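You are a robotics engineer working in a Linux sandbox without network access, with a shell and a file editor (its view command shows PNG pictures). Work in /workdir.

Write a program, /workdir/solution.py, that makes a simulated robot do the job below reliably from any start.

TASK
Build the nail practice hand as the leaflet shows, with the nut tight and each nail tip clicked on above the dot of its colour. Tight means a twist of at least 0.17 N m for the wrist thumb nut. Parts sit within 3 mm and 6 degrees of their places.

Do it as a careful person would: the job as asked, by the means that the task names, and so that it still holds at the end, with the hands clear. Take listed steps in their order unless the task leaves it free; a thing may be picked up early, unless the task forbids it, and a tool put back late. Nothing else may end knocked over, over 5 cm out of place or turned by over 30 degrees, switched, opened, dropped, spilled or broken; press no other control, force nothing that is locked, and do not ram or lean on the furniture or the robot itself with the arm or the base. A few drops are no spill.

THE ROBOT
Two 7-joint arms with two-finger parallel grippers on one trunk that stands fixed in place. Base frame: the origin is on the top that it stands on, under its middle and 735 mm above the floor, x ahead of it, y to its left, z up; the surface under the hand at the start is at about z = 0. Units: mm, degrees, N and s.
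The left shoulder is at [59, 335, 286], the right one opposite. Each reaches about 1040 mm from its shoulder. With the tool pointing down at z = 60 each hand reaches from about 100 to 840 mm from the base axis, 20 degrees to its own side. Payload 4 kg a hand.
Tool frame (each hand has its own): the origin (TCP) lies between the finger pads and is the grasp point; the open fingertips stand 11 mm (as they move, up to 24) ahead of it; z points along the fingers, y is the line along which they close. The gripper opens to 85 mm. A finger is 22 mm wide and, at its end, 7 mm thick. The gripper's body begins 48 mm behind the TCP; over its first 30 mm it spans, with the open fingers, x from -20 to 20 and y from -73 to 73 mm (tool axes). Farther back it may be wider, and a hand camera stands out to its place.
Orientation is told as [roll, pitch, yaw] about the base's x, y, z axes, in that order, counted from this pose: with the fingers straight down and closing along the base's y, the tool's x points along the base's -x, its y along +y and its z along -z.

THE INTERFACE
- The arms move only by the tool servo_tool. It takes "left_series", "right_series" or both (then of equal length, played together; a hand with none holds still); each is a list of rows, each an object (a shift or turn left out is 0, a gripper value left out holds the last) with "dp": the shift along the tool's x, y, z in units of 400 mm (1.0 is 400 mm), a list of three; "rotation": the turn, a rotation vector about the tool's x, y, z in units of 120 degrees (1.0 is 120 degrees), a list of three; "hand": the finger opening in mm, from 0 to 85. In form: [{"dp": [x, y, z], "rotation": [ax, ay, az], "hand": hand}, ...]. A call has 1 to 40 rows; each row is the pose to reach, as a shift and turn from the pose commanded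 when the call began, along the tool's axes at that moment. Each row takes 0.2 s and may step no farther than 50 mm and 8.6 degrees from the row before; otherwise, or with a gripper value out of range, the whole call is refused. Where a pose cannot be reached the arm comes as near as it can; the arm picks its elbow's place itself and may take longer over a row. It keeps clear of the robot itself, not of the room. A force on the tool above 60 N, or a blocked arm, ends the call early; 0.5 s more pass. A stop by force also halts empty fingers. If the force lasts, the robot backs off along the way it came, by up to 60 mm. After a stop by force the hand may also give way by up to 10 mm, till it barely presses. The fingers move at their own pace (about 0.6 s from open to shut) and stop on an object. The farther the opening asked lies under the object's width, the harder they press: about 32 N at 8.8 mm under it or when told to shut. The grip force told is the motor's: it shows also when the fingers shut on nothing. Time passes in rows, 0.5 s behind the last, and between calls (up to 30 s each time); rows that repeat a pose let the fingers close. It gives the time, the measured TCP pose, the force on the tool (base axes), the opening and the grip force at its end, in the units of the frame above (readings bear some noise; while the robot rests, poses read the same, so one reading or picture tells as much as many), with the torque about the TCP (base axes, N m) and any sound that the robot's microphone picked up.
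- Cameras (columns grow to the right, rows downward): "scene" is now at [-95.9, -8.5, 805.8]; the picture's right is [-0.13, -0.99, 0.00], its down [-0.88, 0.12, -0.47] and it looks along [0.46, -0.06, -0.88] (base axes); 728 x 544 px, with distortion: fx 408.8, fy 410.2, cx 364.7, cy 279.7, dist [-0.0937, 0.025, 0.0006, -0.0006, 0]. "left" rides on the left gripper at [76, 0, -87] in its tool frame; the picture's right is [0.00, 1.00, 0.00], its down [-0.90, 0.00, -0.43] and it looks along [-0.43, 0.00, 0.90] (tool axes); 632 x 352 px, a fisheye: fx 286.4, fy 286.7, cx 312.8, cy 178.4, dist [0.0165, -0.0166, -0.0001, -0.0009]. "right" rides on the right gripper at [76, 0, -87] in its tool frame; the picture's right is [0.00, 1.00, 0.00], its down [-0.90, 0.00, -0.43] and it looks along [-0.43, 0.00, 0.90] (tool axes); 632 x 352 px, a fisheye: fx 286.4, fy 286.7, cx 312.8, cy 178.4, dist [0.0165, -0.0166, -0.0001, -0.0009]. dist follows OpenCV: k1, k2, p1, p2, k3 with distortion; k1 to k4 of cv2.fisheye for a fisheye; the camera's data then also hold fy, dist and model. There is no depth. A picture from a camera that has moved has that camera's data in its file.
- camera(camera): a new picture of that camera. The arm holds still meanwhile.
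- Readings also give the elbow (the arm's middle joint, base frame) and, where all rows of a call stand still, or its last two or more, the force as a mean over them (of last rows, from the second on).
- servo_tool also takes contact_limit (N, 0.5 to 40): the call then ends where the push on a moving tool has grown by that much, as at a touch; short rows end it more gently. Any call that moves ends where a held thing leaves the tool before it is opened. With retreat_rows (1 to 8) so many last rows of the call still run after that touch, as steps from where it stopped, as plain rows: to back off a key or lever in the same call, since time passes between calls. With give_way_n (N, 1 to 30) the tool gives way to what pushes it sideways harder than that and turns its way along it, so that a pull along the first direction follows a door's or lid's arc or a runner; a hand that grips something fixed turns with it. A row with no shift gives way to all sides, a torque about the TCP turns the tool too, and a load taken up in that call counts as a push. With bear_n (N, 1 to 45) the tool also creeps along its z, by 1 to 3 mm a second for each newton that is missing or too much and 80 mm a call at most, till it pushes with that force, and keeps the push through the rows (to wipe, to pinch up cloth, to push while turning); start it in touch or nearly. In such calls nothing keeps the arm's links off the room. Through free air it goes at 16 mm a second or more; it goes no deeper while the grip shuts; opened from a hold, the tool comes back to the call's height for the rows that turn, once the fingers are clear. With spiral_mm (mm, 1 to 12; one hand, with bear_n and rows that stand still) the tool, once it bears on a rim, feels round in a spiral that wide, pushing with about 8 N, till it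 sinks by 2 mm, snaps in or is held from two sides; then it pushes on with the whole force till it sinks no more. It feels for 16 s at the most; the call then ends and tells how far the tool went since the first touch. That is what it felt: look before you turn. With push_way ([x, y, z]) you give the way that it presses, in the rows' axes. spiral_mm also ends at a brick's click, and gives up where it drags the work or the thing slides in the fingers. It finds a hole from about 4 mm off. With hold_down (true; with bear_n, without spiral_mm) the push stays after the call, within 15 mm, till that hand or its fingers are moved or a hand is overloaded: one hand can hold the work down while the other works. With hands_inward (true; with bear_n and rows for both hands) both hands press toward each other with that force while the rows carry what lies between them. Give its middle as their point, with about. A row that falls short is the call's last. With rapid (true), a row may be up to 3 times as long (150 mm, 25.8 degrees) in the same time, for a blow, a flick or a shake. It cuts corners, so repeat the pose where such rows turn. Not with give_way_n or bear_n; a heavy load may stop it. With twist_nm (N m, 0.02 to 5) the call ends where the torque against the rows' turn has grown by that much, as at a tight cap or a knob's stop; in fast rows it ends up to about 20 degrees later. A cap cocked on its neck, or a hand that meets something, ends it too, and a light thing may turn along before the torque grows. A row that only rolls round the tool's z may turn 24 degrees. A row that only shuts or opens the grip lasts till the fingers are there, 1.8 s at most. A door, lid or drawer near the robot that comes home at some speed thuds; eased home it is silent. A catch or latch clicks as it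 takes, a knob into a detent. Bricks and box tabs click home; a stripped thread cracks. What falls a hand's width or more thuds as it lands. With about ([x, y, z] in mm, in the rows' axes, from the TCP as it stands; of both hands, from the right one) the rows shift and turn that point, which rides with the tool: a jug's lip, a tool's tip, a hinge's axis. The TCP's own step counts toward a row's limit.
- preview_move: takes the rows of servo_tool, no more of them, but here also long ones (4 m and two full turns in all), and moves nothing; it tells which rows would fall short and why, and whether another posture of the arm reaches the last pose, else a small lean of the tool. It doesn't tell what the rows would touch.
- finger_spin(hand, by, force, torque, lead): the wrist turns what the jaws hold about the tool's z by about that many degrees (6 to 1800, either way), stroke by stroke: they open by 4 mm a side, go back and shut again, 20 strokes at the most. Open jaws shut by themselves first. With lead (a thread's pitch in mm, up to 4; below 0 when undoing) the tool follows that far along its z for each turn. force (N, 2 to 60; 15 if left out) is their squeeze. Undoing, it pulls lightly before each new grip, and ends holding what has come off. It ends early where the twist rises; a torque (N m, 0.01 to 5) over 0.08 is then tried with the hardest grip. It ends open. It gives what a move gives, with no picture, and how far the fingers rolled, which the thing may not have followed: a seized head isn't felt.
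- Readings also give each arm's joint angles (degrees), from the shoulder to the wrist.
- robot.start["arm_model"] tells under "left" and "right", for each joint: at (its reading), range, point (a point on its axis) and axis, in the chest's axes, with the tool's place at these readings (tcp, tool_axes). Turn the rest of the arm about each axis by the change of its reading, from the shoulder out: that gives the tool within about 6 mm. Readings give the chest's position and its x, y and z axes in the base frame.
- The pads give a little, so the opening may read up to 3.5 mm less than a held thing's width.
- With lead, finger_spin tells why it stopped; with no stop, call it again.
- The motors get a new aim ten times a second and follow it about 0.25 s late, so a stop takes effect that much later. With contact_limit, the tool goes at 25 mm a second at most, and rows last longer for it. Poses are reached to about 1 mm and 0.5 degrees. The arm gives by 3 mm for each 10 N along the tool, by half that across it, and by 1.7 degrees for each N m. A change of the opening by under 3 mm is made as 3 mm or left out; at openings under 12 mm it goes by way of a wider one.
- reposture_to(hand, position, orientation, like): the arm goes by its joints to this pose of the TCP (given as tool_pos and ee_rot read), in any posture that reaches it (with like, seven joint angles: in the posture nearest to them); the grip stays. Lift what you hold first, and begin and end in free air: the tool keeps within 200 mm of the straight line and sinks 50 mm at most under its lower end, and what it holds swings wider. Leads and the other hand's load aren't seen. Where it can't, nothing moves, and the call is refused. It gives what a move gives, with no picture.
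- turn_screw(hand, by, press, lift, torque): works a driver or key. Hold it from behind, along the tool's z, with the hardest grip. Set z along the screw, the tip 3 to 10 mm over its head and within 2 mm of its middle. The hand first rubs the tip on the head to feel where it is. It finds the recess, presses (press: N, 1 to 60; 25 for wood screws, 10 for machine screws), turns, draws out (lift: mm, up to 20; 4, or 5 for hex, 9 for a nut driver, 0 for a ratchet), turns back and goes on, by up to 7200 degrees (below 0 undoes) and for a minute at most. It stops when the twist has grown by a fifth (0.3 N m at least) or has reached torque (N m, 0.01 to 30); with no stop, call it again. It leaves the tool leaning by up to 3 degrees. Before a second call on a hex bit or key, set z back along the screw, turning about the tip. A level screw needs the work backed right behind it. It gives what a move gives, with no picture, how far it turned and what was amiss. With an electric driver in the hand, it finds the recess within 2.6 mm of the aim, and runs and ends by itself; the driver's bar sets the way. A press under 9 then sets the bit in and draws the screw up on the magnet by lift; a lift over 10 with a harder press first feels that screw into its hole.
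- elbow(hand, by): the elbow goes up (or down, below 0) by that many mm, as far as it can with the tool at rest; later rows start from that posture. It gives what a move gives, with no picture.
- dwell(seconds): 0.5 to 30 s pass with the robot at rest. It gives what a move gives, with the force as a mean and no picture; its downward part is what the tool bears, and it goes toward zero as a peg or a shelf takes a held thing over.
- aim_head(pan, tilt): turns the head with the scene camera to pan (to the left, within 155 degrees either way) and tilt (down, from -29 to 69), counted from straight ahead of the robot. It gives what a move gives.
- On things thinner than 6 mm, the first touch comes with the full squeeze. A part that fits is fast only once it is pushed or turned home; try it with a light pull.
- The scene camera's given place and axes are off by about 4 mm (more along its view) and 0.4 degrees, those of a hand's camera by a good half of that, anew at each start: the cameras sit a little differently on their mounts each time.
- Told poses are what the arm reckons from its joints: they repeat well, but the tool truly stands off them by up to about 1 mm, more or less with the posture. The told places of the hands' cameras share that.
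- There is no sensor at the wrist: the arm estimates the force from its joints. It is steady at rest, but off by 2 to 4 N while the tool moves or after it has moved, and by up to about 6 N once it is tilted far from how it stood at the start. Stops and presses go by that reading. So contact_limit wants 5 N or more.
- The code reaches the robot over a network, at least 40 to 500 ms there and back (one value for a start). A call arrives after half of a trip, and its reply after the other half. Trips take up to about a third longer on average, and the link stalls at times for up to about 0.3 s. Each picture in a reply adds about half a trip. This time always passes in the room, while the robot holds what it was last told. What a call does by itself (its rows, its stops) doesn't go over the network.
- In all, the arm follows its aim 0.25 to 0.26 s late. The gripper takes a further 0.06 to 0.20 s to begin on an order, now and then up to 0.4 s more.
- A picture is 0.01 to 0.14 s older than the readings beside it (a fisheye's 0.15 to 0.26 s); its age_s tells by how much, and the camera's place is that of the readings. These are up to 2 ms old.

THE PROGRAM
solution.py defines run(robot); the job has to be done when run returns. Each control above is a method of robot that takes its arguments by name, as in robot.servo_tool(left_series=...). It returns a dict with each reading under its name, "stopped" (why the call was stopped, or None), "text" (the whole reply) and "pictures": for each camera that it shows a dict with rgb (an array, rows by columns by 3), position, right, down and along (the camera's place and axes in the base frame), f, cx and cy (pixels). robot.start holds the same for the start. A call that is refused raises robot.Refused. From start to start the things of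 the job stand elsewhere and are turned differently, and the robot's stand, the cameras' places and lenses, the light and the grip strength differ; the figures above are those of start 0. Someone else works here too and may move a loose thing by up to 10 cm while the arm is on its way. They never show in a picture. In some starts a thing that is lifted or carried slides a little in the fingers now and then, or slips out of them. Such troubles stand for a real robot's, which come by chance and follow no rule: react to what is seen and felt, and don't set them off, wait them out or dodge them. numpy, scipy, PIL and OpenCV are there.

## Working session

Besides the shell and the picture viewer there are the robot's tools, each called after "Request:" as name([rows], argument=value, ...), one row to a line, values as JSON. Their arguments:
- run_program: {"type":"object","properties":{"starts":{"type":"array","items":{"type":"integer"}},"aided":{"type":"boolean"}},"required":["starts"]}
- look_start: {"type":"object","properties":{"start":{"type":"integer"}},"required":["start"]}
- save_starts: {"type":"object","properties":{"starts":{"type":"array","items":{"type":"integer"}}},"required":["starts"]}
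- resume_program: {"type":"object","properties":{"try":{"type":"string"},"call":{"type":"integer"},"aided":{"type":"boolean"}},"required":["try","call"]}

Start 0 reads:
t: 0.0
left_tool_pos: [489.1, 236.5, 241.5]
left_ee_rot: [0.0, 0.0, 0.0]
left_contact_force: [0.0, 0.0, 0.0]
left_ft_torque: [0.0, 0.0, 0.0]
left_opening: 85.2
left_gripper_force: 0.1
left_joint angles: [-8.1, 24.1, -29.3, 92.0, 12.5, 67.3, 156.2]
left_elbow: [225.9, 360.1, 671.3]
right_tool_pos: [443.1, -121.3, 301.2]
right_ee_rot: [0.0, 0.0, 0.0]
right_contact_force: [0.0, 0.0, 0.0]
right_ft_torque: [0.0, 0.0, 0.0]
right_opening: 85.2
right_gripper_force: 0.1
right_joint angles: [3.5, 22.1, -36.4, 84.7, 13.2, 77.5, 139.3]
right_elbow: [214.9, -327.2, 677.1]
chest position: [-0.1, 0.1, 285.7]
chest axes: [[1.0, 0.0, 0.0], [0.0, 1.0, 0.0], [0.0, 0.0, 1.0]]
head pan, tilt: [-7.5, 62.2]
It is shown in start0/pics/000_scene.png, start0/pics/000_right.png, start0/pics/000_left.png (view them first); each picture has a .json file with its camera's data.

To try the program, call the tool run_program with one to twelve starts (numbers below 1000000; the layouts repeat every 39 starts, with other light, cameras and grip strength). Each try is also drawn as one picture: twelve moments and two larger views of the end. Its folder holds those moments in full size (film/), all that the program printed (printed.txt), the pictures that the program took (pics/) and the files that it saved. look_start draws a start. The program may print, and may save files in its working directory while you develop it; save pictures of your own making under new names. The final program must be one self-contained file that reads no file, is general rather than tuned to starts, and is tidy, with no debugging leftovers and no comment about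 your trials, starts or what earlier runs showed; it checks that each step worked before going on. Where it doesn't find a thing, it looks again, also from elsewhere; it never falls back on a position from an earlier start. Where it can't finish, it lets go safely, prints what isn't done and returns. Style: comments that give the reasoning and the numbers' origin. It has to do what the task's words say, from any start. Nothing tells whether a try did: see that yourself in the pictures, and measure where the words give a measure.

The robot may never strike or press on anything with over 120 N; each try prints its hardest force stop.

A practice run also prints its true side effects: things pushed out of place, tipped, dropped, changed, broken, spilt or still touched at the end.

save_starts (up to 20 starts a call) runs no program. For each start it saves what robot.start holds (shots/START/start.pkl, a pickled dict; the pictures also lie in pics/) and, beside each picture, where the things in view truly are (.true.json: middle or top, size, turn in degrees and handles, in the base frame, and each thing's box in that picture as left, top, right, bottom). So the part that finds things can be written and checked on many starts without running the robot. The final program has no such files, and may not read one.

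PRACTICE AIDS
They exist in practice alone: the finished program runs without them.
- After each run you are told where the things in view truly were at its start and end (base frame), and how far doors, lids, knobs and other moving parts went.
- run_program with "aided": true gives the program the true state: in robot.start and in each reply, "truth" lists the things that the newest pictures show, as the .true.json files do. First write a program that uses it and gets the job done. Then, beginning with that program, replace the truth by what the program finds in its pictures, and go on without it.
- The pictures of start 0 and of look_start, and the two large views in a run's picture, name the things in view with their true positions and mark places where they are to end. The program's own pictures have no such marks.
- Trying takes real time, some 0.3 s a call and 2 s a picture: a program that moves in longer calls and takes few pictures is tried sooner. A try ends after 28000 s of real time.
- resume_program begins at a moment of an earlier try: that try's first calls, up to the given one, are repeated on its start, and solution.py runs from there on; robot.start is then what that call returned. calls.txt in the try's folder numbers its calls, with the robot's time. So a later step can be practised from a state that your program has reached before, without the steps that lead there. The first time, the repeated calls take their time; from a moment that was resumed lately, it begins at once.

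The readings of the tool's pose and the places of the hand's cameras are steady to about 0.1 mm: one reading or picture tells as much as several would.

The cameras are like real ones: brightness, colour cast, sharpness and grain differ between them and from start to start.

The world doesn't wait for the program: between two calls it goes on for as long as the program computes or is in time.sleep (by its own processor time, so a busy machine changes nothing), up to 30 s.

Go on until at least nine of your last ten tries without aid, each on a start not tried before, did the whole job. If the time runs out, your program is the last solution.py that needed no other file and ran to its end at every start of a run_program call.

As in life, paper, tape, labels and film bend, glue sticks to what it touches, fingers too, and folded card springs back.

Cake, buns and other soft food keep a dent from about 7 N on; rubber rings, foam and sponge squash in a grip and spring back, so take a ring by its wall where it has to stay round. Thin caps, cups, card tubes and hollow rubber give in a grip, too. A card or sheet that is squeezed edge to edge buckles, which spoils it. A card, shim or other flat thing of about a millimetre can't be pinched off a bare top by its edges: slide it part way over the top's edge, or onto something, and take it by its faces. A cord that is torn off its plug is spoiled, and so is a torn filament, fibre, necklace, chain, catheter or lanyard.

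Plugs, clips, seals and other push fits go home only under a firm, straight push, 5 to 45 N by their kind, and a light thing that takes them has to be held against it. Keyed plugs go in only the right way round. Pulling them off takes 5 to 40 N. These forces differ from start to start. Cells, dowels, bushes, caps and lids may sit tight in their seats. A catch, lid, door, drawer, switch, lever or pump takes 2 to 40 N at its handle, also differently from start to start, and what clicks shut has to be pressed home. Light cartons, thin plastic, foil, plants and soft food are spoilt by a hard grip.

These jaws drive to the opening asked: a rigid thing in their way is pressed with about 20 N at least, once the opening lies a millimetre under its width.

```bash
cd /workdir; ls -laR . | head -50; cat start0/pics/*.json; nproc; free -g
```

```text
.:
total 16
drwxr-xr-x  4 agent agent 4096 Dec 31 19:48 .
drwxr-xr-x 22 root  root  4096 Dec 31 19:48 ..
drwxr-xr-x  2 agent agent 4096 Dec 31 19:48 pics
drwxr-xr-x  3 agent agent 4096 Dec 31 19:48 start0

./pics:
total 8
drwxr-xr-x 2 agent agent 4096 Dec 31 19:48 .
drwxr-xr-x 4 agent agent 4096 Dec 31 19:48 ..

./start0:
total 12
drwxr-xr-x 3 agent agent 4096 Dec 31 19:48 .
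drwxr-xr-x 4 agent agent 4096 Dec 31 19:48 ..
drwxr-xr-x 2 agent agent 4096 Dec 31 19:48 pics

./start0/pics:
total 1340
drwxr-xr-x 2 agent agent   4096 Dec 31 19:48 .
drwxr-xr-x 3 agent agent   4096 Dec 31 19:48 ..
-rw-r--r-- 1 agent agent    269 Jan  1  1970 000_left.json
-rw-r--r-- 1 agent agent 321798 Jan  1  1970 000_left.png
-rw-r--r-- 1 agent agent    272 Jan  1  1970 000_right.json
-rw-r--r-- 1 agent agent 366545 Jan  1  1970 000_right.png
-rw-r--r-- 1 agent agent    271 Jan  1  1970 000_scene.json
-rw-r--r-- 1 agent agent 655617 Jan  1  1970 000_scene.png
{"position": [413.5, 236.8, 328.7], "right": [-0.0015, 1.0, -0.0006], "down": [0.9034, 0.0016, 0.429], "along": [0.429, 0.0001, -0.9034], "f": 286.4, "cx": 312.8, "cy": 178.4, "fy": 286.7, "dist": [0.0165, -0.0166, -0.0001, -0.0009], "model": "fisheye", "age_s": 0.189}{"position": [367.3, -121.1, 388.4], "right": [-0.0021, 1.0, -0.0008], "down": [0.9031, 0.0022, 0.4295], "along": [0.4295, 0.0002, -0.9031], "f": 286.4, "cx": 312.8, "cy": 178.4, "fy": 286.7, "dist": [0.0165, -0.0166, -0.0001, -0.0009], "model": "fisheye", "age_s": 0.203}{"position": [-95.9, -8.5, 805.8], "right": [-0.1311, -0.9914, 0.0], "down": [-0.877, 0.116, -0.4663], "along": [0.4623, -0.0611, -0.8846], "f": 408.8, "cx": 364.7, "cy": 279.7, "fy": 410.2, "dist": [-0.0937, 0.025, 0.0006, -0.0006, 0], "model": "radial", "age_s": 0.083}2
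               total        used        free      shared  buff/cache   available
Mem:               3           0           3           0           0           3
Swap:              0           0           0
```

View /workdir/start0/pics/000_scene.png

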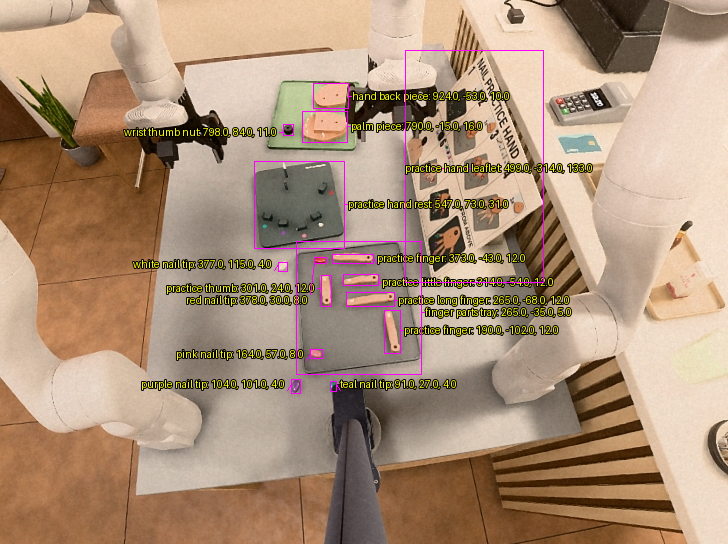

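View /workdir/start0/pics/000_right.png

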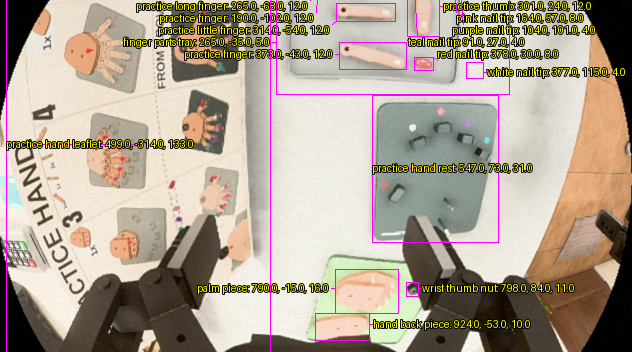

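View /workdir/start0/pics/000_left.png

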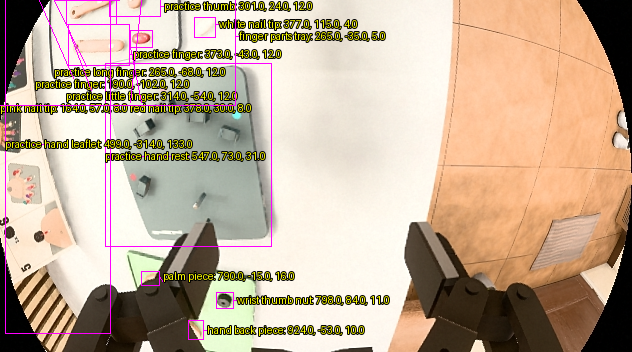

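Request:
save_starts(starts=[0,1,2,3,4,5,6,7,8,9,10,11])

```text
shots/0: start.pkl, pics/000_scene.true.json, pics/000_right.true.json, pics/000_left.true.json
shots/1: start.pkl, pics/000_scene.true.json, pics/000_right.true.json, pics/000_left.true.json
shots/2: start.pkl, pics/000_scene.true.json, pics/000_right.true.json, pics/000_left.true.json
shots/3: start.pkl, pics/000_scene.true.json, pics/000_right.true.json, pics/000_left.true.json
shots/4: start.pkl, pics/000_scene.true.json, pics/000_right.true.json, pics/000_left.true.json
shots/5: start.pkl, pics/000_scene.true.json, pics/000_right.true.json, pics/000_left.true.json
shots/6: start.pkl, pics/000_scene.true.json, pics/000_right.true.json, pics/000_left.true.json
shots/7: start.pkl, pics/000_scene.true.json, pics/000_right.true.json, pics/000_left.true.json
shots/8: start.pkl, pics/000_scene.true.json, pics/000_right.true.json, pics/000_left.true.json
shots/9: start.pkl, pics/000_scene.true.json, pics/000_right.true.json, pics/000_left.true.json
shots/10: start.pkl, pics/000_scene.true.json, pics/000_right.true.json, pics/000_left.true.json
shots/11: start.pkl, pics/000_scene.true.json, pics/000_right.true.json, pics/000_left.true.json
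```

Request:
look_start(start=1)

```text
t: 0.0
left_tool_pos: [411.8, 203.7, 286.2]
left_ee_rot: [0.1, 0.0, -0.2]
left_contact_force: [0.0, 0.0, 0.0]
left_ft_torque: [0.0, 0.0, 0.0]
left_opening: 85.2
left_gripper_force: 0.0
left_joint angles: [-11.6, 14.1, -39.0, 97.7, 9.4, 71.5, 150.6]
left_elbow: [156.0, 356.0, 695.0]
right_tool_pos: [479.8, -253.6, 263.9]
right_ee_rot: [0.0, 0.1, 0.1]
right_contact_force: [0.0, 0.0, 0.0]
right_ft_torque: [0.0, 0.0, 0.0]
right_opening: 85.2
right_gripper_force: 0.0
right_joint angles: [-25.4, 27.4, -53.6, 91.0, 22.6, 73.3, 148.3]
right_elbow: [227.0, -418.0, 662.2]
chest position: [-0.0, -0.2, 285.8]
chest axes: [[1.0, 0.0, 0.0], [0.0, 1.0, 0.0], [0.0, 0.0, 1.0]]
head pan, tilt: [10.2, 64.1]
pictures: runs/002_start1/pics/000_scene.png, runs/002_start1/pics/000_right.png, runs/002_start1/pics/000_left.png
```

```bash
cd /workdir; cat shots/0/pics/000_scene.true.json; echo; python3 -c "
import pickle
s=pickle.load(open('shots/0/start.pkl','rb'))
for k,v in s.items():
    if k=='pictures':
        for c,p in v.items(): print(c,{a:(b if a!='rgb' else b.shape) for a,b in p.items()})
    else: print(k,':',v)
"; ls shots/0/pics; python3 -V; python3 -c "import cv2,scipy,numpy;print(cv2.__version__,scipy.__version__,numpy.__version__)"; pip list 2>/dev/null
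```

```text
{"time_s": 0.0, "things": [{"name": "practice hand rest", "centre": [547.0, 73.0, 31.0], "size": [196.0, 232.0, 62.0], "yaw": -86.0, "tilt": 0, "foot_top_z": [0.0, 62.0], "box": [254, 161, 344, 248]}, {"name": "palm piece", "centre": [790.0, -15.0, 16.0], "size": [99.0, 118.0, 24.0], "yaw": 170.0, "tilt": 0, "foot_top_z": [4.0, 28.0], "box": [302, 111, 347, 142]}, {"name": "practice thumb", "centre": [301.0, 24.0, 12.0], "size": [22.0, 71.0, 16.0], "yaw": 91.0, "tilt": 0, "foot_top_z": [4.0, 20.0], "box": [321, 275, 331, 306]}, {"name": "practice finger", "centre": [373.0, -43.0, 12.0], "size": [18.0, 89.0, 16.0], "yaw": 169.0, "tilt": 0, "foot_top_z": [4.0, 20.0], "box": [332, 254, 373, 263]}, {"name": "practice long finger", "centre": [265.0, -68.0, 12.0], "size": [18.0, 103.0, 16.0], "yaw": -180.0, "tilt": 0, "foot_top_z": [4.0, 20.0], "box": [346, 292, 394, 306]}, {"name": "practice finger", "centre": [190.0, -102.0, 12.0], "size": [18.0, 89.0, 16.0], "yaw": 92.0, "tilt": 0, "foot_top_z": [4.0, 20.0], "box": [384, 310, 400, 353]}, {"name": "practice little finger", "centre": [314.0, -54.0, 12.0], "size": [18.0, 75.0, 16.0], "yaw": 180.0, "tilt": 0, "foot_top_z": [4.0, 20.0], "box": [343, 274, 378, 285]}, {"name": "hand back piece", "centre": [924.0, -53.0, 10.0], "size": [99.0, 118.0, 12.0], "yaw": 19.0, "tilt": 0, "foot_top_z": [4.0, 16.0], "box": [313, 83, 348, 108]}, {"name": "red nail tip", "centre": [378.0, 30.0, 8.0], "size": [14.0, 24.0, 8.0], "yaw": 172.0, "tilt": 0, "foot_top_z": [4.0, 12.0], "box": [314, 257, 326, 263]}, {"name": "white nail tip", "centre": [377.0, 115.0, 4.0], "size": [14.0, 24.0, 8.0], "yaw": -143.0, "tilt": 0, "foot_top_z": [0.0, 8.0], "box": [278, 262, 287, 271]}, {"name": "pink nail tip", "centre": [164.0, 57.0, 8.0], "size":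 [14.0, 24.0, 8.0], "yaw": 152.0, "tilt": 0, "foot_top_z": [4.0, 12.0], "box": [310, 349, 322, 358]}, {"name": "purple nail tip", "centre": [104.0, 101.0, 4.0], "size": [14.0, 24.0, 8.0], "yaw": -108.0, "tilt": 0, "foot_top_z": [0.0, 8.0], "box": [291, 379, 300, 393]}, {"name": "teal nail tip", "centre": [91.0, 27.0, 4.0], "size": [14.0, 24.0, 8.0], "yaw": -79.0, "tilt": 0, "foot_top_z": [0.0, 8.0], "box": [330, 381, 336, 391]}, {"name": "wrist thumb nut", "centre": [798.0, 84.0, 11.0], "size": [25.0, 25.0, 14.0], "yaw": -77.0, "tilt": 0, "foot_top_z": [4.0, 18.0], "box": [283, 124, 293, 135]}, {"name": "practice hand leaflet", "centre": [499.0, -314.0, 133.0], "size": [420.0, 193.0, 265.0], "yaw": 178.0, "tilt": 0, "foot_top_z": [0.0, 265.0], "box": [405, 50, 543, 282]}, {"name": "finger parts tray", "centre": [265.0, -35.0, 5.0], "size": [280.0, 240.0, 9.0], "yaw": -180.0, "tilt": 0, "foot_top_z": [0.0, 9.0], "box": [296, 241, 421, 374]}]}
stopped : None
text : t: 0.0
left_tool_pos: [489.1, 236.5, 241.5]
left_ee_rot: [0.0, 0.0, 0.0]
left_contact_force: [0.0, 0.0, 0.0]
left_ft_torque: [0.0, 0.0, 0.0]
left_opening: 85.2
left_gripper_force: 0.1
left_joint angles: [-8.1, 24.1, -29.3, 92.0, 12.5, 67.3, 156.2]
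left_elbow: [225.9, 360.1, 671.3]
right_tool_pos: [443.1, -121.3, 301.2]
right_ee_rot: [0.0, 0.0, 0.0]
right_contact_force: [0.0, 0.0, 0.0]
right_ft_torque: [0.0, 0.0, 0.0]
right_opening: 85.2
right_gripper_force: 0.1
right_joint angles: [3.5, 22.1, -36.4, 84.7, 13.2, 77.5, 139.3]
right_elbow: [214.9, -327.2, 677.1]
chest position: [-0.1, 0.1, 285.7]
chest axes: [[1.0, 0.0, 0.0], [0.0, 1.0, 0.0], [0.0, 0.0, 1.0]]
head pan, tilt: [-7.5, 62.2]
t : 0.0
left_tool_pos : [489.1, 236.5, 241.5]
left_ee_rot : [0.0, 0.0, 0.0]
left_contact_force : [0.0, 0.0, 0.0]
left_ft_torque : [0.0, 0.0, 0.0]
left_opening : 85.2
left_gripper_force : 0.1
left_joint angles : [-8.1, 24.1, -29.3, 92.0, 12.5, 67.3, 156.2]
left_elbow : [225.9, 360.1, 671.3]
right_tool_pos : [443.1, -121.3, 301.2]
right_ee_rot : [0.0, 0.0, 0.0]
right_contact_force : [0.0, 0.0, 0.0]
right_ft_torque : [0.0, 0.0, 0.0]
right_opening : 85.2
right_gripper_force : 0.1
right_joint angles : [3.5, 22.1, -36.4, 84.7, 13.2, 77.5, 139.3]
right_elbow : [214.9, -327.2, 677.1]
chest position : [-0.1, 0.1, 285.7]
chest axes : [[1.0, 0.0, 0.0], [0.0, 1.0, 0.0], [0.0, 0.0, 1.0]]
head pan, tilt : [-7.5, 62.2]
scene {'position': array([-95.9,  -8.5, 805.8]), 'right': array([-0.1311, -0.9914,  0.    ]), 'down': array([-0.877 ,  0.116 , -0.4663]), 'along': array([ 0.4623, -0.0611, -0.8846]), 'f': 408.8, 'cx': 364.7, 'cy': 279.7, 'fy': 410.2, 'dist': array([-0.0937,  0.025 ,  0.0006, -0.0006,  0.    ]), 'model': 'radial', 'age_s': 0.083, 'rgb': (544, 728, 3)}
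right {'position': array([ 367.3, -121.1,  388.4]), 'right': array([-2.1e-03,  1.0e+00, -8.0e-04]), 'down': array([0.9031, 0.0022, 0.4295]), 'along': array([ 4.295e-01,  2.000e-04, -9.031e-01]), 'f': 286.4, 'cx': 312.8, 'cy': 178.4, 'fy': 286.7, 'dist': array([ 0.0165, -0.0166, -0.0001, -0.0009]), 'model': 'fisheye', 'age_s': 0.203, 'rgb': (352, 632, 3)}
left {'position': array([413.5, 236.8, 328.7]), 'right': array([-1.5e-03,  1.0e+00, -6.0e-04]), 'down': array([0.9034, 0.0016, 0.429 ]), 'along': array([ 4.290e-01,  1.000e-04, -9.034e-01]), 'f': 286.4, 'cx': 312.8, 'cy': 178.4, 'fy': 286.7, 'dist': array([ 0.0165, -0.0166, -0.0001, -0.0009]), 'model': 'fisheye', 'age_s': 0.189, 'rgb': (352, 632, 3)}
arm_model : {'left': {'at': [-8.15, 24.07, -29.28, 91.96, 12.5, 67.27, 156.15], 'range': [[-175.0, 175.0], [-126.0, 126.0], [-175.0, 175.0], [2.0, 145.0], [-175.0, 175.0], [-117.0, 117.0], [-175.0, 175.0]], 'point': [[60.0, 330.0, -128.3], [59.2, 335.3, 0.0], [143.3, 353.8, 192.1], [226.2, 360.0, 385.5], [399.9, 276.4, 306.2], [489.2, 236.7, 265.2], [489.1, 236.6, 97.8]], 'axis': [[0.0, 0.0, -1.0], [-0.1418, 0.9899, 0.0], [0.4037, 0.0578, 0.9131], [0.3184, 0.9267, -0.1994], [0.8434, -0.373, -0.3867], [0.4045, 0.9145, 0.0002], [-0.0001, 0.0003, -1.0]], 'slides': [False, False, False, False, False, False, False], 'tcp': [489.1, 236.6, -44.3], 'tool_axes': [[-1.0, 0.0002, 0.0001], [0.0002, 1.0, 0.0003], [-0.0001, 0.0003, -1.0]]}, 'right': {'at': [3.55, 22.07, -36.39, 84.7, 13.2, 77.52, 139.27], 'range': [[-175.0, 175.0], [-126.0, 126.0], [-175.0, 175.0], [2.0, 145.0], [-175.0, 175.0], [-117.0, 117.0], [-175.0, 175.0]], 'point': [[60.0, -330.0, -128.3], [60.3, -335.4, 0.0], [139.6, -336.8, 195.0], [214.7, -327.0, 391.4], [365.0, -189.2, 347.9], [443.3, -121.5, 325.1], [443.2, -121.3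, 157.6]], 'axis': [[0.0, 0.0, 1.0], [-0.0619, 0.9981, 0.0], [-0.375, -0.0233, -0.9267], [-0.5986, 0.7694, 0.2229], [-0.7395, -0.6377, 0.2155], [-0.6531, 0.7573, -0.0001], [-0.0006, -0.0003, 1.0]], 'slides': [False, False, False, False, False, False, False], 'tcp': [443.3, -121.3, 15.6], 'tool_axes': [[-1.0, -0.0007, -0.0006], [-0.0007, 1.0, 0.0003], [0.0006, 0.0003, -1.0]]}}
000_left.json
000_left.png
000_left.true.json
000_right.json
000_right.png
000_right.true.json
000_scene.json
000_scene.png
000_scene.true.json
Python 3.13.15
4.12.0 1.16.1 2.3.5
```

View /workdir/runs/002_start1/pics/000_scene.png

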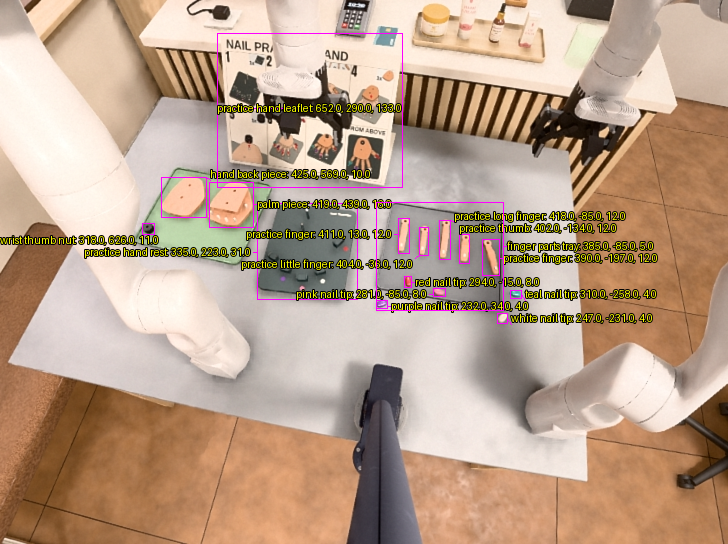

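```bash
cd /workdir; mkdir -p tmp; cat > tmp/mont.py <<'E'
import sys,cv2,numpy as np
def mont(files,out,cols=2,scale=1.0):
    ims=[cv2.imread(f) if isinstance(f,str) else f for f in files]
    ims=[cv2.resize(i,None,fx=scale,fy=scale,interpolation=cv2.INTER_AREA if scale<1 else cv2.INTER_CUBIC) for i in ims]
    h=max(i.shape[0] for i in ims);w=max(i.shape[1] for i in ims)
    rows=(len(ims)+cols-1)//cols
    M=np.zeros((rows*h,cols*w,3),np.uint8)
    for k,i in enumerate(ims):
        M[(k//cols)*h:(k//cols)*h+i.shape[0],(k%cols)*w:(k%cols)*w+i.shape[1]]=i
    cv2.imwrite(out,M)
if __name__=='__main__':
    mont(sys.argv[4:],sys.argv[1],int(sys.argv[2]),float(sys.argv[3]))
E
python3 tmp/mont.py tmp/m1.png 3 0.9 shots/{2,3,4,5,6,7}/pics/000_scene.png
```

```text
(no output)
```

View /workdir/tmp/m1.png

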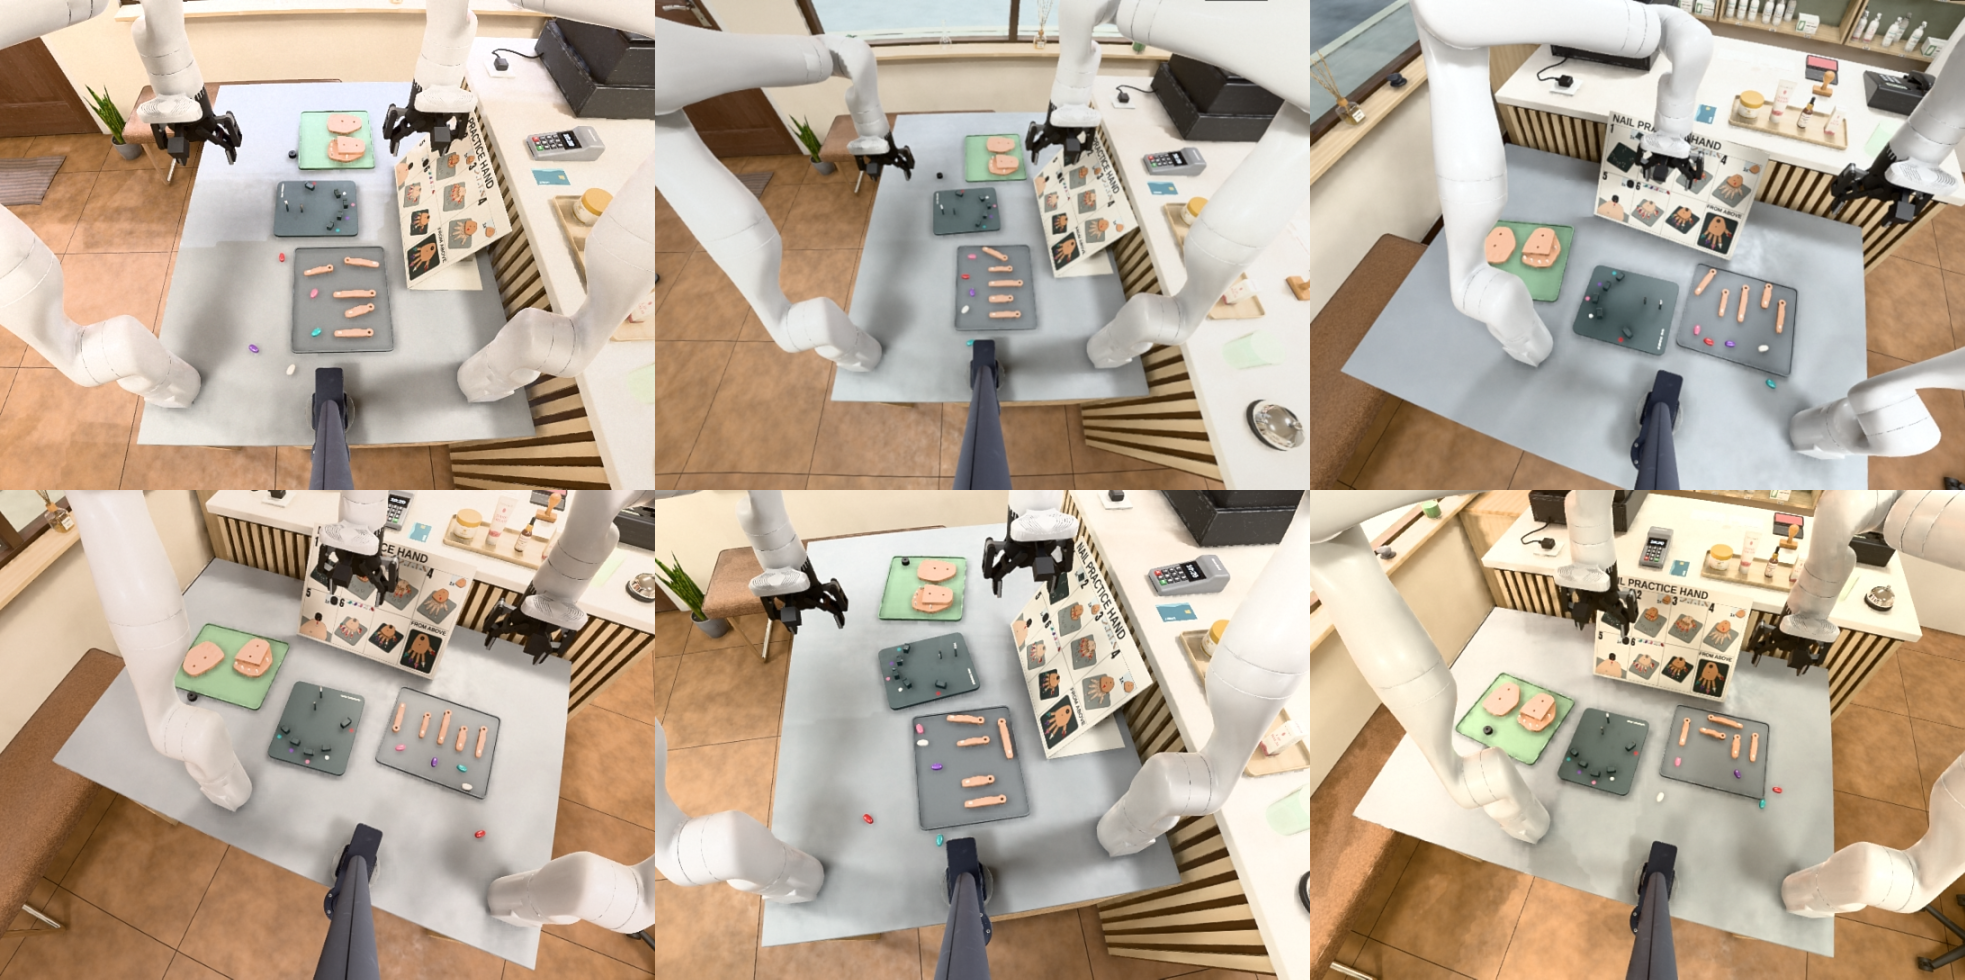

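Request:
save_starts(starts=[12,13,14,15,16,17,18,19,20,21,22,23,24,25])

```text
shots/12: start.pkl, pics/000_scene.true.json, pics/000_right.true.json, pics/000_left.true.json
shots/13: start.pkl, pics/000_scene.true.json, pics/000_right.true.json, pics/000_left.true.json
shots/14: start.pkl, pics/000_scene.true.json, pics/000_right.true.json, pics/000_left.true.json
shots/15: start.pkl, pics/000_scene.true.json, pics/000_right.true.json, pics/000_left.true.json
shots/16: start.pkl, pics/000_scene.true.json, pics/000_right.true.json, pics/000_left.true.json
shots/17: start.pkl, pics/000_scene.true.json, pics/000_right.true.json, pics/000_left.true.json
shots/18: start.pkl, pics/000_scene.true.json, pics/000_right.true.json, pics/000_left.true.json
shots/19: start.pkl, pics/000_scene.true.json, pics/000_right.true.json, pics/000_left.true.json
shots/20: start.pkl, pics/000_scene.true.json, pics/000_right.true.json, pics/000_left.true.json
shots/21: start.pkl, pics/000_scene.true.json, pics/000_right.true.json, pics/000_left.true.json
shots/22: start.pkl, pics/000_scene.true.json, pics/000_right.true.json, pics/000_left.true.json
shots/23: start.pkl, pics/000_scene.true.json, pics/000_right.true.json, pics/000_left.true.json
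shots/24: start.pkl, pics/000_scene.true.json, pics/000_right.true.json, pics/000_left.true.json
shots/25: start.pkl, pics/000_scene.true.json, pics/000_right.true.json, pics/000_left.true.json
```

```bash
cd /workdir; python3 -c "
import json,pickle
for s in range(26):
    T={}
    for c in ['scene','left','right']:
        for t in json.load(open(f'shots/{s}/pics/000_{c}.true.json'))['things']:
            T[(t['name'],tuple(t['centre']))]=t
    st=pickle.load(open(f'shots/{s}/start.pkl','rb'))
    print('==',s,st['left_tool_pos'],st['right_tool_pos'],st['head pan, tilt'],st['pictures']['scene']['position'],st['pictures']['scene']['f'])
    print('  ',' | '.join(f\"{t['name'].replace('practice ','').replace(' nail tip','').replace(' piece','')} {int(t['centre'][0])},{int(t['centre'][1])},{int(t['centre'][2])} y{int(t['yaw'])}\"+(f\" T{t['tilt']}\" if t['tilt'] else '') for t in T.values()))
"
```

```text
== 0 [489.1, 236.5, 241.5] [443.1, -121.3, 301.2] [-7.5, 62.2] [-95.9  -8.5 805.8] 408.8
   hand rest 547,73,31 y-86 | palm 790,-15,16 y170 | thumb 301,24,12 y91 | finger 373,-43,12 y169 | long finger 265,-68,12 y-180 | finger 190,-102,12 y92 | little finger 314,-54,12 y180 | hand back 924,-53,10 y19 | red 378,30,8 y172 | white 377,115,4 y-143 | pink 164,57,8 y152 | purple 104,101,4 y-108 | teal 91,27,4 y-79 | wrist thumb nut 798,84,11 y-77 | hand leaflet 499,-314,133 y178 | finger parts tray 265,-35,5 y-180
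== 1 [411.8, 203.7, 286.2] [479.8, -253.6, 263.9] [10.2, 64.1] [-98.6  11.1 803.6] 393.1
   hand rest 335,223,31 y-87 | palm 419,439,16 y-93 | thumb 402,-134,12 y-90 | finger 411,13,12 y-90 | long finger 418,-85,12 y-90 | finger 390,-197,12 y-72 | little finger 404,-36,12 y-90 | hand back 425,569,10 y-93 | red 294,-15,8 y106 | white 247,-231,4 y59 | pink 281,-85,8 y-10 | purple 232,34,4 y27 | teal 310,-258,4 y178 | wrist thumb nut 318,626,11 y116 | hand leaflet 652,290,133 y-91 | finger parts tray 385,-85,5 y-90
== 2 [402.8, 221.9, 339.7] [423.1, -179.1, 332.0] [-1.1, 59.0] [-91.6  -1.3 809.5] 392.1
   hand rest 541,28,31 y-1 | palm 768,-67,16 y180 | thumb 228,-76,12 y-164 | finger 358,-88,12 y-9 | long finger 270,-65,12 y-180 | finger 172,-59,12 y-180 | little finger 337,22,12 y-169 | hand back 898,-67,10 y180 | red 383,119,4 y94 | white 94,84,4 y58 | pink 276,34,8 y-119 | purple 142,172,4 y-33 | teal 177,28,8 y-145 | wrist thumb nut 759,105,7 y-101 | hand leaflet 491,-303,133 y178 | finger parts tray 270,-32,5 y-180
== 3 [482.5, 249.9, 248.8] [425.4, -172.8, 350.0] [-0.8, 59.3] [-92.   -1.1 809.1] 316.7
   hand rest 554,59,31 y4 | palm 775,-86,16 y-178 | thumb 216,-52,12 y180 | finger 371,-39,12 y150 | long finger 265,-68,12 y180 | finger 167,-61,12 y-180 | little finger 314,-54,12 y180 | hand back 905,-82,10 y-178 | red 292,55,8 y175 | white 186,54,8 y-131 | pink 363,35,8 y-180 | purple 239,34,8 y102 | teal 91,37,4 y22 | wrist thumb nut 731,165,7 y-97 | hand leaflet 500,-307,133 y-177 | finger parts tray 265,-35,5 y180
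== 4 [444.6, 119.4, 248.1] [383.2, -255.5, 349.8] [17.5, 57.9] [-93.6  21.  810.8] 381.2
   hand rest 219,144,31 y-177 | palm 312,425,16 y-78 | thumb 357,-192,12 y-95 | finger 349,-30,12 y-111 | long finger 318,-135,12 y-90 | finger 311,-233,12 y-90 | little finger 304,-86,12 y-90 | hand back 286,552,10 y-78 | red 195,-71,8 y171 | white 217,-202,8 y28 | pink 215,-37,8 y-90 | purple 205,-122,8 y8 | teal 140,-232,4 y-26 | wrist thumb nut 196,495,11 y-24 | hand leaflet 551,118,133 y-95 | payment card 800,90,185 y-180
== 5 [424.2, 175.6, 328.2] [437.7, -140.5, 295.4] [22.2, 63.9] [-102.1   23.7  803.9] 394.4
   hand rest 292,207,31 y-84 | palm 422,454,16 y-86 | thumb 394,-144,12 y-89 | finger 393,21,12 y93 | long finger 409,-95,12 y-89 | finger 403,-193,12 y-89 | little finger 395,-46,12 y-89 | hand back 367,599,10 y75 | red 175,-241,4 y41 | white 273,-186,8 y13 | pink 312,-7,8 y-144 | purple 306,-96,8 y-89 | teal 315,-164,8 y172 | wrist thumb nut 247,557,7 y157 | finger parts tray 376,-95,5 y-89 | hand leaflet 647,175,133 y-91
== 6 [491.3, 230.8, 248.3] [429.0, -164.9, 341.1] [-8.2, 62.5] [-96.3  -9.1 805.4] 424.0
   hand rest 542,34,31 y-171 | palm 791,3,16 y170 | thumb 216,-52,12 y-180 | finger 376,-44,12 y166 | long finger 313,-130,12 y-87 | finger 167,-61,12 y-180 | little finger 314,-54,12 y-180 | hand back 919,-20,10 y170 | red 166,192,4 y-48 | white 330,62,8 y171 | pink 368,67,8 y107 | purple 265,35,8 y-180 | teal 100,45,4 y-105 | wrist thumb nut 981,74,11 y-134 | hand leaflet 462,-307,133 y-179 | finger parts tray 265,-35,5 y-180
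== 7 [402.2, 222.1, 344.2] [436.2, -146.0, 301.8] [14.8, 60.3] [-95.3  17.2 807.9] 368.0
   hand rest 303,214,31 y-91 | palm 365,436,16 y-100 | thumb 402,-134,12 y-90 | finger 411,13,12 y-90 | long finger 473,-95,12 y-4 | finger 411,-183,12 y-90 | little finger 426,-64,12 y174 | hand back 388,564,10 y-100 | red 303,-258,4 y177 | white 208,37,4 y-106 | pink 315,13,8 y-90 | purple 321,-149,8 y-54 | teal 255,-222,4 y-100 | wrist thumb nut 273,559,11 y-126 | finger parts tray 385,-85,5 y-90 | hand leaflet 645,123,133 y-91
== 8 [405.1, 217.6, 298.4] [366.9, -81.6, 346.2] [18.1, 60.0] [-96.1  21.  808.3] 350.8
   hand rest 313,226,31 y-89 | palm 442,435,16 y-89 | thumb 235,63,8 y-13 | finger 500,168,8 y67 | long finger 432,-105,12 y113 | finger 411,-183,12 y-90 | little finger 404,-36,12 y-90 | hand back 441,565,10 y-89 | red 281,-7,8 y149 | white 301,-208,8 y-65 | pink 265,-260,4 y-142 | purple 239,-209,4 y51 | teal 298,-81,8 y-153 | wrist thumb nut 240,564,7 y-63 | hand leaflet 664,217,133 y-91 | finger parts tray 385,-85,5 y-90
== 9 [412.2, 204.7, 341.8] [503.6, -203.8, 278.5] [29.9, 60.2] [-101.9   33.4  808. ] 318.5
   hand rest 349,197,31 y-173 | palm 329,444,16 y-115 | thumb 402,-134,12 y-90 | finger 411,13,12 y-90 | long finger 418,-85,12 y-90 | finger 422,-181,12 y100 | little finger 404,-36,12 y-90 | hand back 384,562,10 y-115 | red 315,-36,8 y-90 | white 281,-164,8 y-65 | pink 315,13,8 y-90 | purple 312,-235,4 y104 | teal 236,-225,4 y-75 | wrist thumb nut 285,591,11 y120 | finger parts tray 385,-85,5 y-90 | hand leaflet 661,175,133 y-87
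== 10 [468.1, 275.7, 319.1] [450.4, -93.0, 293.1] [24.0, 59.2] [-97.7  27.8 809.3] 390.8
   hand rest 277,203,31 y-91 | palm 366,438,16 y-88 | thumb 352,-134,12 y-90 | finger 456,205,8 y31 | long finger 368,-85,12 y-90 | finger 361,-183,12 y-90 | little finger 354,-36,12 y-90 | hand back 361,568,10 y-88 | red 241,-112,8 y-43 | white 274,-68,8 y-54 | pink 236,15,8 y157 | purple 267,-258,4 y-58 | teal 198,-223,4 y40 | wrist thumb nut 150,364,7 y120 | hand leaflet 618,205,133 y-91 | finger parts tray 335,-85,5 y-90
== 11 [487.7, 312.7, 253.8] [445.3, -114.5, 254.8] [14.3, 58.4] [-93.1  17.1 810.1] 409.6
   hand rest 314,227,31 y-92 | palm 379,445,16 y-80 | thumb 497,-113,12 y3 | finger 472,188,8 y1 | long finger 400,-79,12 y85 | finger 398,-170,12 y86 | little finger 412,-43,12 y-90 | hand back 357,573,10 y-80 | red 323,-43,8 y-90 | white 316,-172,8 y99 | pink 230,29,4 y-71 | purple 286,-50,8 y-29 | teal 323,-141,8 y-90 | wrist thumb nut 272,373,11 y162 | finger parts tray 393,-92,5 y-90 | hand leaflet 654,145,133 y-89
== 12 [436.6, 144.2, 303.2] [432.7, -156.3, 342.1] [6.9, 67.6] [-102.5    6.9  800. ] 318.8
   hand rest 386,202,31 y-105 | palm 404,458,16 y-75 | thumb 402,-134,12 y-90 | finger 402,13,12 y117 | long finger 418,-85,12 y-90 | finger 411,-183,12 y-90 | little finger 404,-36,12 y-90 | hand back 370,584,10 y-75 | red 324,-255,4 y-179 | white 258,-257,4 y-91 | pink 284,23,8 y-4 | purple 322,-207,8 y22 | teal 304,-115,8 y-33 | wrist thumb nut 266,493,11 y-3 | hand leaflet 652,209,133 y-88 | finger parts tray 385,-85,5 y-90
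== 13 [424.1, 177.3, 265.1] [472.8, -268.5, 271.2] [2.8, 59.1] [-91.7   3.3 809.4] 426.7Traceback (most recent call last):
  File "<string>", line 10, in <module>
    print('  ',' | '.join(f"{t['name'].replace('practice ','').replace(' nail tip','').replace(' piece','')} {int(t['centre'][0])},{int(t['centre'][1])},{int(t['centre'][2])} y{int(t['yaw'])}"+(f" T{t['tilt']}" if t['tilt'] else '') for t in T.values()))
               ~~~~~~~~~~^^^^^^^^^^^^^^^^^^^^^^^^^^^^^^^^^^^^^^^^^^^^^^^^^^^^^^^^^^^^^^^^^^^^^^^^^^^^^^^^^^^^^^^^^^^^^^^^^^^^^^^^^^^^^^^^^^^^^^^^^^^^^^^^^^^^^^^^^^^^^^^^^^^^^^^^^^^^^^^^^^^^^^^^^^^^^^^^^^^^^^^^^^^^^^^^^^^^^^^^^^^^^^^^^^^^^^^^^^^^^^^^^^^^
  File "<string>", line 10, in <genexpr>
    print('  ',' | '.join(f"{t['name'].replace('practice ','').replace(' nail tip','').replace(' piece','')} {int(t['centre'][0])},{int(t['centre'][1])},{int(t['centre'][2])} y{int(t['yaw'])}"+(f" T{t['tilt']}" if t['tilt'] else '') for t in T.values()))
                                                                                                                                                                                     ~^^^^^^^
KeyError: 'yaw'
```

```bash
cd /workdir; cat > tmp/tab.py <<'E'
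import json,pickle,sys
for s in map(int,sys.argv[1:]):
    T={}
    for c in ['scene','left','right']:
        for t in json.load(open(f'shots/{s}/pics/000_{c}.true.json'))['things']:
            T[(t['name'],tuple(t.get('centre',t.get('top'))))]=t
    print('==',s,' | '.join((f"{t['name'].replace('practice ','').replace(' nail tip','').replace(' piece','').replace('finger','f').replace('wrist thumb ','').replace('hand ','')} {int(t['centre'][0])},{int(t['centre'][1])},{int(t['centre'][2])} y{int(t['yaw'])}"+(f" T{t['tilt']}" if t['tilt'] else '')) if 'yaw' in t else str(t) for t in T.values()))
E
python3 tmp/tab.py $(seq 13 25)
```

```text
== 13 rest 570,-39,31 y-5 | palm 768,-67,16 y-180 | thumb 216,-52,12 y-180 | f 429,-47,8 y0 | long f 265,-68,12 y-180 | f 167,-61,12 y-180 | little f 314,-54,12 y-180 | back 898,-66,10 y-180 | red 325,58,8 y39 | white 151,37,8 y-77 | pink 381,36,8 y102 | purple 253,42,8 y-48 | teal 92,61,4 y-135 | nut 724,242,7 y-107 | leaflet 495,-305,133 y-177 | {'name': 'card reader enter key', 'centre': [564.0, -536.0, 210.0], 'handles': [[564.0, -536.0, 211.0]], 'moves': 'slides', 'axis': [0.0, -0.19, -0.98], 'now': -0.0, 'shut_open': [0.0, 2.0], 'box': [50, 251, 66, 267]}
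== 14 rest 276,204,31 y-80 | palm 342,440,16 y-87 | thumb 312,-126,12 y95 | f 368,-13,12 y-4 | long f 318,-85,12 y-90 | f 311,-183,12 y-90 | little f 304,-36,12 y-90 | back 326,580,10 y10 | red 176,-77,8 y-176 | white 214,-239,4 y102 | pink 200,-30,8 y-87 | purple 158,-225,4 y-86 | teal 213,-75,8 y-81 | nut 146,507,7 y-158 | leaflet 562,201,133 y-91 | {'name': 'card reader cancel key', 'centre': [787.0, 246.0, 210.0], 'handles': [[786.0, 246.0, 211.0]], 'moves': 'slides', 'axis': [0.19, 0.0, -0.98], 'now': -0.0, 'shut_open': [0.0, 2.0], 'box': [577, 326, 585, 337]}
== 15 rest 550,51,31 y164 | palm 810,-69,16 y179 | thumb 190,-65,12 y19 | f 337,-81,12 y177 | long f 238,-83,12 y177 | f 218,-4,12 y-95 | little f 288,-71,12 y177 | back 943,15,10 y-26 | red 388,115,4 y177 | white 129,108,4 y-122 | pink 236,29,8 y88 | purple 118,59,8 y10 | teal 311,37,8 y-83 | nut 749,204,7 y6 | leaflet 571,-294,133 y-180 | {'name': 'card reader enter key', 'centre': [564.0, -536.0, 210.0], 'handles': [[564.0, -536.0, 211.0]], 'moves': 'slides', 'axis': [0.0, -0.19, -0.98], 'now': -0.0, 'shut_open': [0.0, 2.0], 'box': [67, 248, 77, 259]}
== 16 rest 370,200,31 y96 | palm 411,419,16 y-87 | thumb 438,-158,12 y-45 | f 411,13,12 y-90 | long f 476,-235,8 y-86 | f 404,-93,12 y-92 | little f 404,-36,12 y-90 | back 372,553,10 y-57 | red 316,-20,8 y81 | white 167,35,4 y107 | pink 315,13,8 y-90 | purple 315,-85,8 y-90 | teal 305,-257,4 y55 | nut 307,436,11 y57 | leaflet 647,261,133 y-88 | f parts tray 385,-85,5 y-90
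== 17 rest 541,38,31 y-177 | palm 786,18,16 y156 | thumb 223,-50,12 y178 | f 491,-145,8 y88 | long f 271,-68,12 y178 | f 173,-57,12 y178 | little f 321,-56,12 y178 | back 902,-60,10 y119 | red 301,62,8 y161 | white 369,29,8 y-172 | pink 100,35,4 y35 | purple 339,70,8 y83 | teal 244,35,8 y-11 | nut 911,76,11 y51 | leaflet 538,-306,133 y-176 | f parts tray 272,-35,5 y178
== 18 rest 543,37,31 y-175 | palm 822,-67,16 y-161 | thumb 216,-52,12 y-180 | f 544,-159,8 y-117 | long f 262,-88,12 y-4 | f 167,-61,12 y-180 | little f 314,-54,12 y180 | back 963,-24,10 y-154 | red 239,32,8 y120 | white 147,101,4 y173 | pink 158,143,4 y-134 | purple 151,33,8 y39 | teal 192,28,8 y106 | nut 781,39,11 y-171 | leaflet 668,-318,133 y-179 | {'name': 'card reader enter key', 'centre': [564.0, -536.0, 210.0], 'handles': [[564.0, -536.0, 211.0]], 'moves': 'slides', 'axis': [0.0, -0.19, -0.98], 'now': -0.0, 'shut_open': [0.0, 2.0], 'box': [56, 212, 68, 226]}
== 19 rest 430,205,31 y175 | palm 432,444,16 y-86 | thumb 409,-122,12 y-180 | f 454,10,12 y-27 | long f 483,-114,12 y-174 | f 411,-183,12 y-90 | little f 366,-41,12 y112 | back 422,574,10 y-86 | red 277,-65,8 y-3 | white 319,-197,8 y145 | pink 313,32,8 y39 | purple 205,38,4 y-23 | teal 305,-151,8 y75 | nut 148,524,7 y-10 | f parts tray 385,-85,5 y-90 | leaflet 654,194,133 y-90
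== 20 rest 343,200,31 y-79 | palm 397,431,16 y-92 | thumb 396,-140,12 y-89 | f 518,142,8 y-168 | long f 411,-91,12 y-89 | f 406,-189,12 y-89 | little f 397,-42,12 y-89 | back 403,561,10 y-92 | red 282,-26,8 y-132 | white 285,-79,8 y-65 | pink 305,25,8 y85 | purple 312,-156,8 y-39 | teal 165,-199,4 y53 | nut 307,622,11 y-104 | leaflet 669,217,133 y-90 | f parts tray 378,-91,5 y-89
== 21 rest 392,203,31 y-173 | palm 380,434,16 y101 | thumb 402,-134,12 y-90 | f 411,13,12 y-90 | long f 418,-85,12 y-90 | f 490,-245,8 y-73 | little f 464,-34,12 y-68 | back 367,576,10 y75 | red 315,-36,8 y-90 | white 292,-168,8 y95 | pink 298,-83,8 y-74 | purple 237,-197,4 y-135 | teal 125,-204,4 y19 | nut 167,436,7 y79 | f parts tray 385,-85,5 y-90 | leaflet 668,234,133 y-90
== 22 rest 315,205,31 y-79 | palm 381,437,16 y-101 | thumb 412,-141,12 y-92 | f 399,-7,12 y151 | long f 430,-93,12 y-92 | f 419,-191,12 y-92 | little f 477,-43,12 y-113 | back 353,584,10 y-36 | red 297,-26,8 y64 | white 306,-204,8 y40 | pink 299,27,8 y-62 | purple 185,-186,4 y123 | teal 311,-101,8 y-139 | nut 275,459,11 y44 | f parts tray 397,-92,5 y-92 | leaflet 669,251,133 y-91
== 23 rest 552,22,31 y179 | palm 781,-18,16 y163 | thumb 216,-52,12 y-180 | f 363,-61,12 y-180 | long f 265,-68,12 y-180 | f 158,-90,12 y163 | little f 403,113,8 y27 | back 922,-81,10 y-13 | red 270,53,8 y-30 | white 118,91,4 y-87 | pink 160,64,8 y122 | purple 149,131,4 y-139 | teal 355,35,8 y132 | nut 840,70,11 y-17 | leaflet 566,-296,133 y176 | f parts tray 265,-35,5 y-180
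== 24 rest 538,19,31 y-178 | palm 791,-21,16 y163 | thumb 257,-179,8 y91 | f 488,-162,8 y120 | long f 265,-68,12 y-180 | f 191,-98,12 y-21 | little f 314,-54,12 y180 | back 915,-59,10 y163 | red 275,37,8 y-4 | white 333,50,8 y40 | pink 382,38,8 y55 | purple 210,32,8 y-23 | teal 116,87,4 y-15 | nut 888,91,11 y-168 | leaflet 573,-310,133 y-179 | f parts tray 265,-35,5 y-180
== 25 rest 547,36,31 y180 | palm 782,-21,16 y178 | thumb 225,-86,12 y-11 | f 363,-61,12 y-180 | long f 265,-68,12 y-180 | f 167,-61,12 y-180 | little f 314,-54,12 y180 | back 912,-25,10 y178 | red 389,107,4 y72 | white 93,61,4 y145 | pink 354,67,8 y-68 | purple 265,35,8 y-180 | teal 153,127,4 y-60 | nut 800,102,11 y18 | leaflet 552,-310,133 y-179 | f parts tray 265,-35,5 y-180
```

```bash
cd /workdir; mkdir -p dev; cat > dev/lib0.py <<'E'
import numpy as np, cv2, pickle
from scipy.spatial.transform import Rotation as Rot
R0=np.diag([-1.,1,-1])
def rpy(r,p,y): return Rot.from_euler('xyz',[r,p,y],degrees=True).as_matrix()@R0
class Bot:
    def __init__(s,robot):
        s.r=robot; s.last=robot.start; s.cmd={}
        for h in('left','right'): s.sync(h)
    def pose(s,h): return np.array(s.last[h+'_tool_pos'],float),rpy(*s.last[h+'_ee_rot'])
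    def sync(s,h): s.cmd[h]=s.pose(h)
    def rows(s,h,p,R,step=45,rstep=8,hand=None,hold=0):
        p0,Rr=s.cmd[h]
        d=Rr.T@(np.array(p,float)-p0); rv=Rot.from_matrix(Rr.T@R).as_rotvec(degrees=True)
        n=max(1,int(np.ceil(max(np.linalg.norm(d)/step,np.linalg.norm(rv)/rstep))))
        rows=[{'dp':list(d*k/n/400),'rotation':list(rv*k/n/120)} for k in range(1,n+1)]
        rows+= [dict(rows[-1]) for _ in range(hold)]
        if hand is not None:
            for r in rows: r['hand']=hand
        return rows
    def move(s,h,p,R=None,step=45,rstep=8,hand=None,hold=0,**kw):
        if R is None: R=s.cmd[h][1]
        rows=s.rows(h,p,R,step,rstep,hand,hold)
        s.last=s.r.servo_tool(**{h+'_series':rows},**kw)
        q,Q=s.pose(h)
        if s.last['stopped'] or np.linalg.norm(q-p)>5:
            print('STOP',h,s.last['stopped'],np.round(p,1),q); s.sync(h)
        else: s.cmd[h]=(np.array(p,float),R)
        return s.last
    def look(s,h,campos,R,**kw):
        return s.move(h,np.array(campos,float)-R@np.array([76,0,-87.]),R,**kw)
    def pic(s,c):
        r=s.r.camera(camera=c); return r['pictures'][c]
E
cat > dev/m1.py <<'E'
def run(robot):
    b=Bot(robot)
    r=b.move('left',[411,204,300])
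    print(r['text']); print(list(r.keys())); print(list(r['pictures'].keys()))
    # leaflet
    for z,x in((300,470),(190,430)):
        for y in (400,290,180):
            R=rpy(0,-30,0)
            b.look('left',[x,y,z],R)
            b.pic('left')
    R=rpy(0,0,0)
    b.move('left',[350,223,250],R)
    b.look('left',[280,223,200],R);b.pic('left')
    b.look('left',[370,439,160],R);b.pic('left')
    b.look('left',[370,569,160],R);b.pic('left')
    b.look('left',[270,626,140],R);b.pic('left')
    b.look('right',[350,-85,160],R);b.pic('right')
    b.look('right',[240,-50,130],R);b.pic('right')
    print(b.last['text'])
E
cat dev/lib0.py dev/m1.py > solution.py
```

```text
(no output)
```

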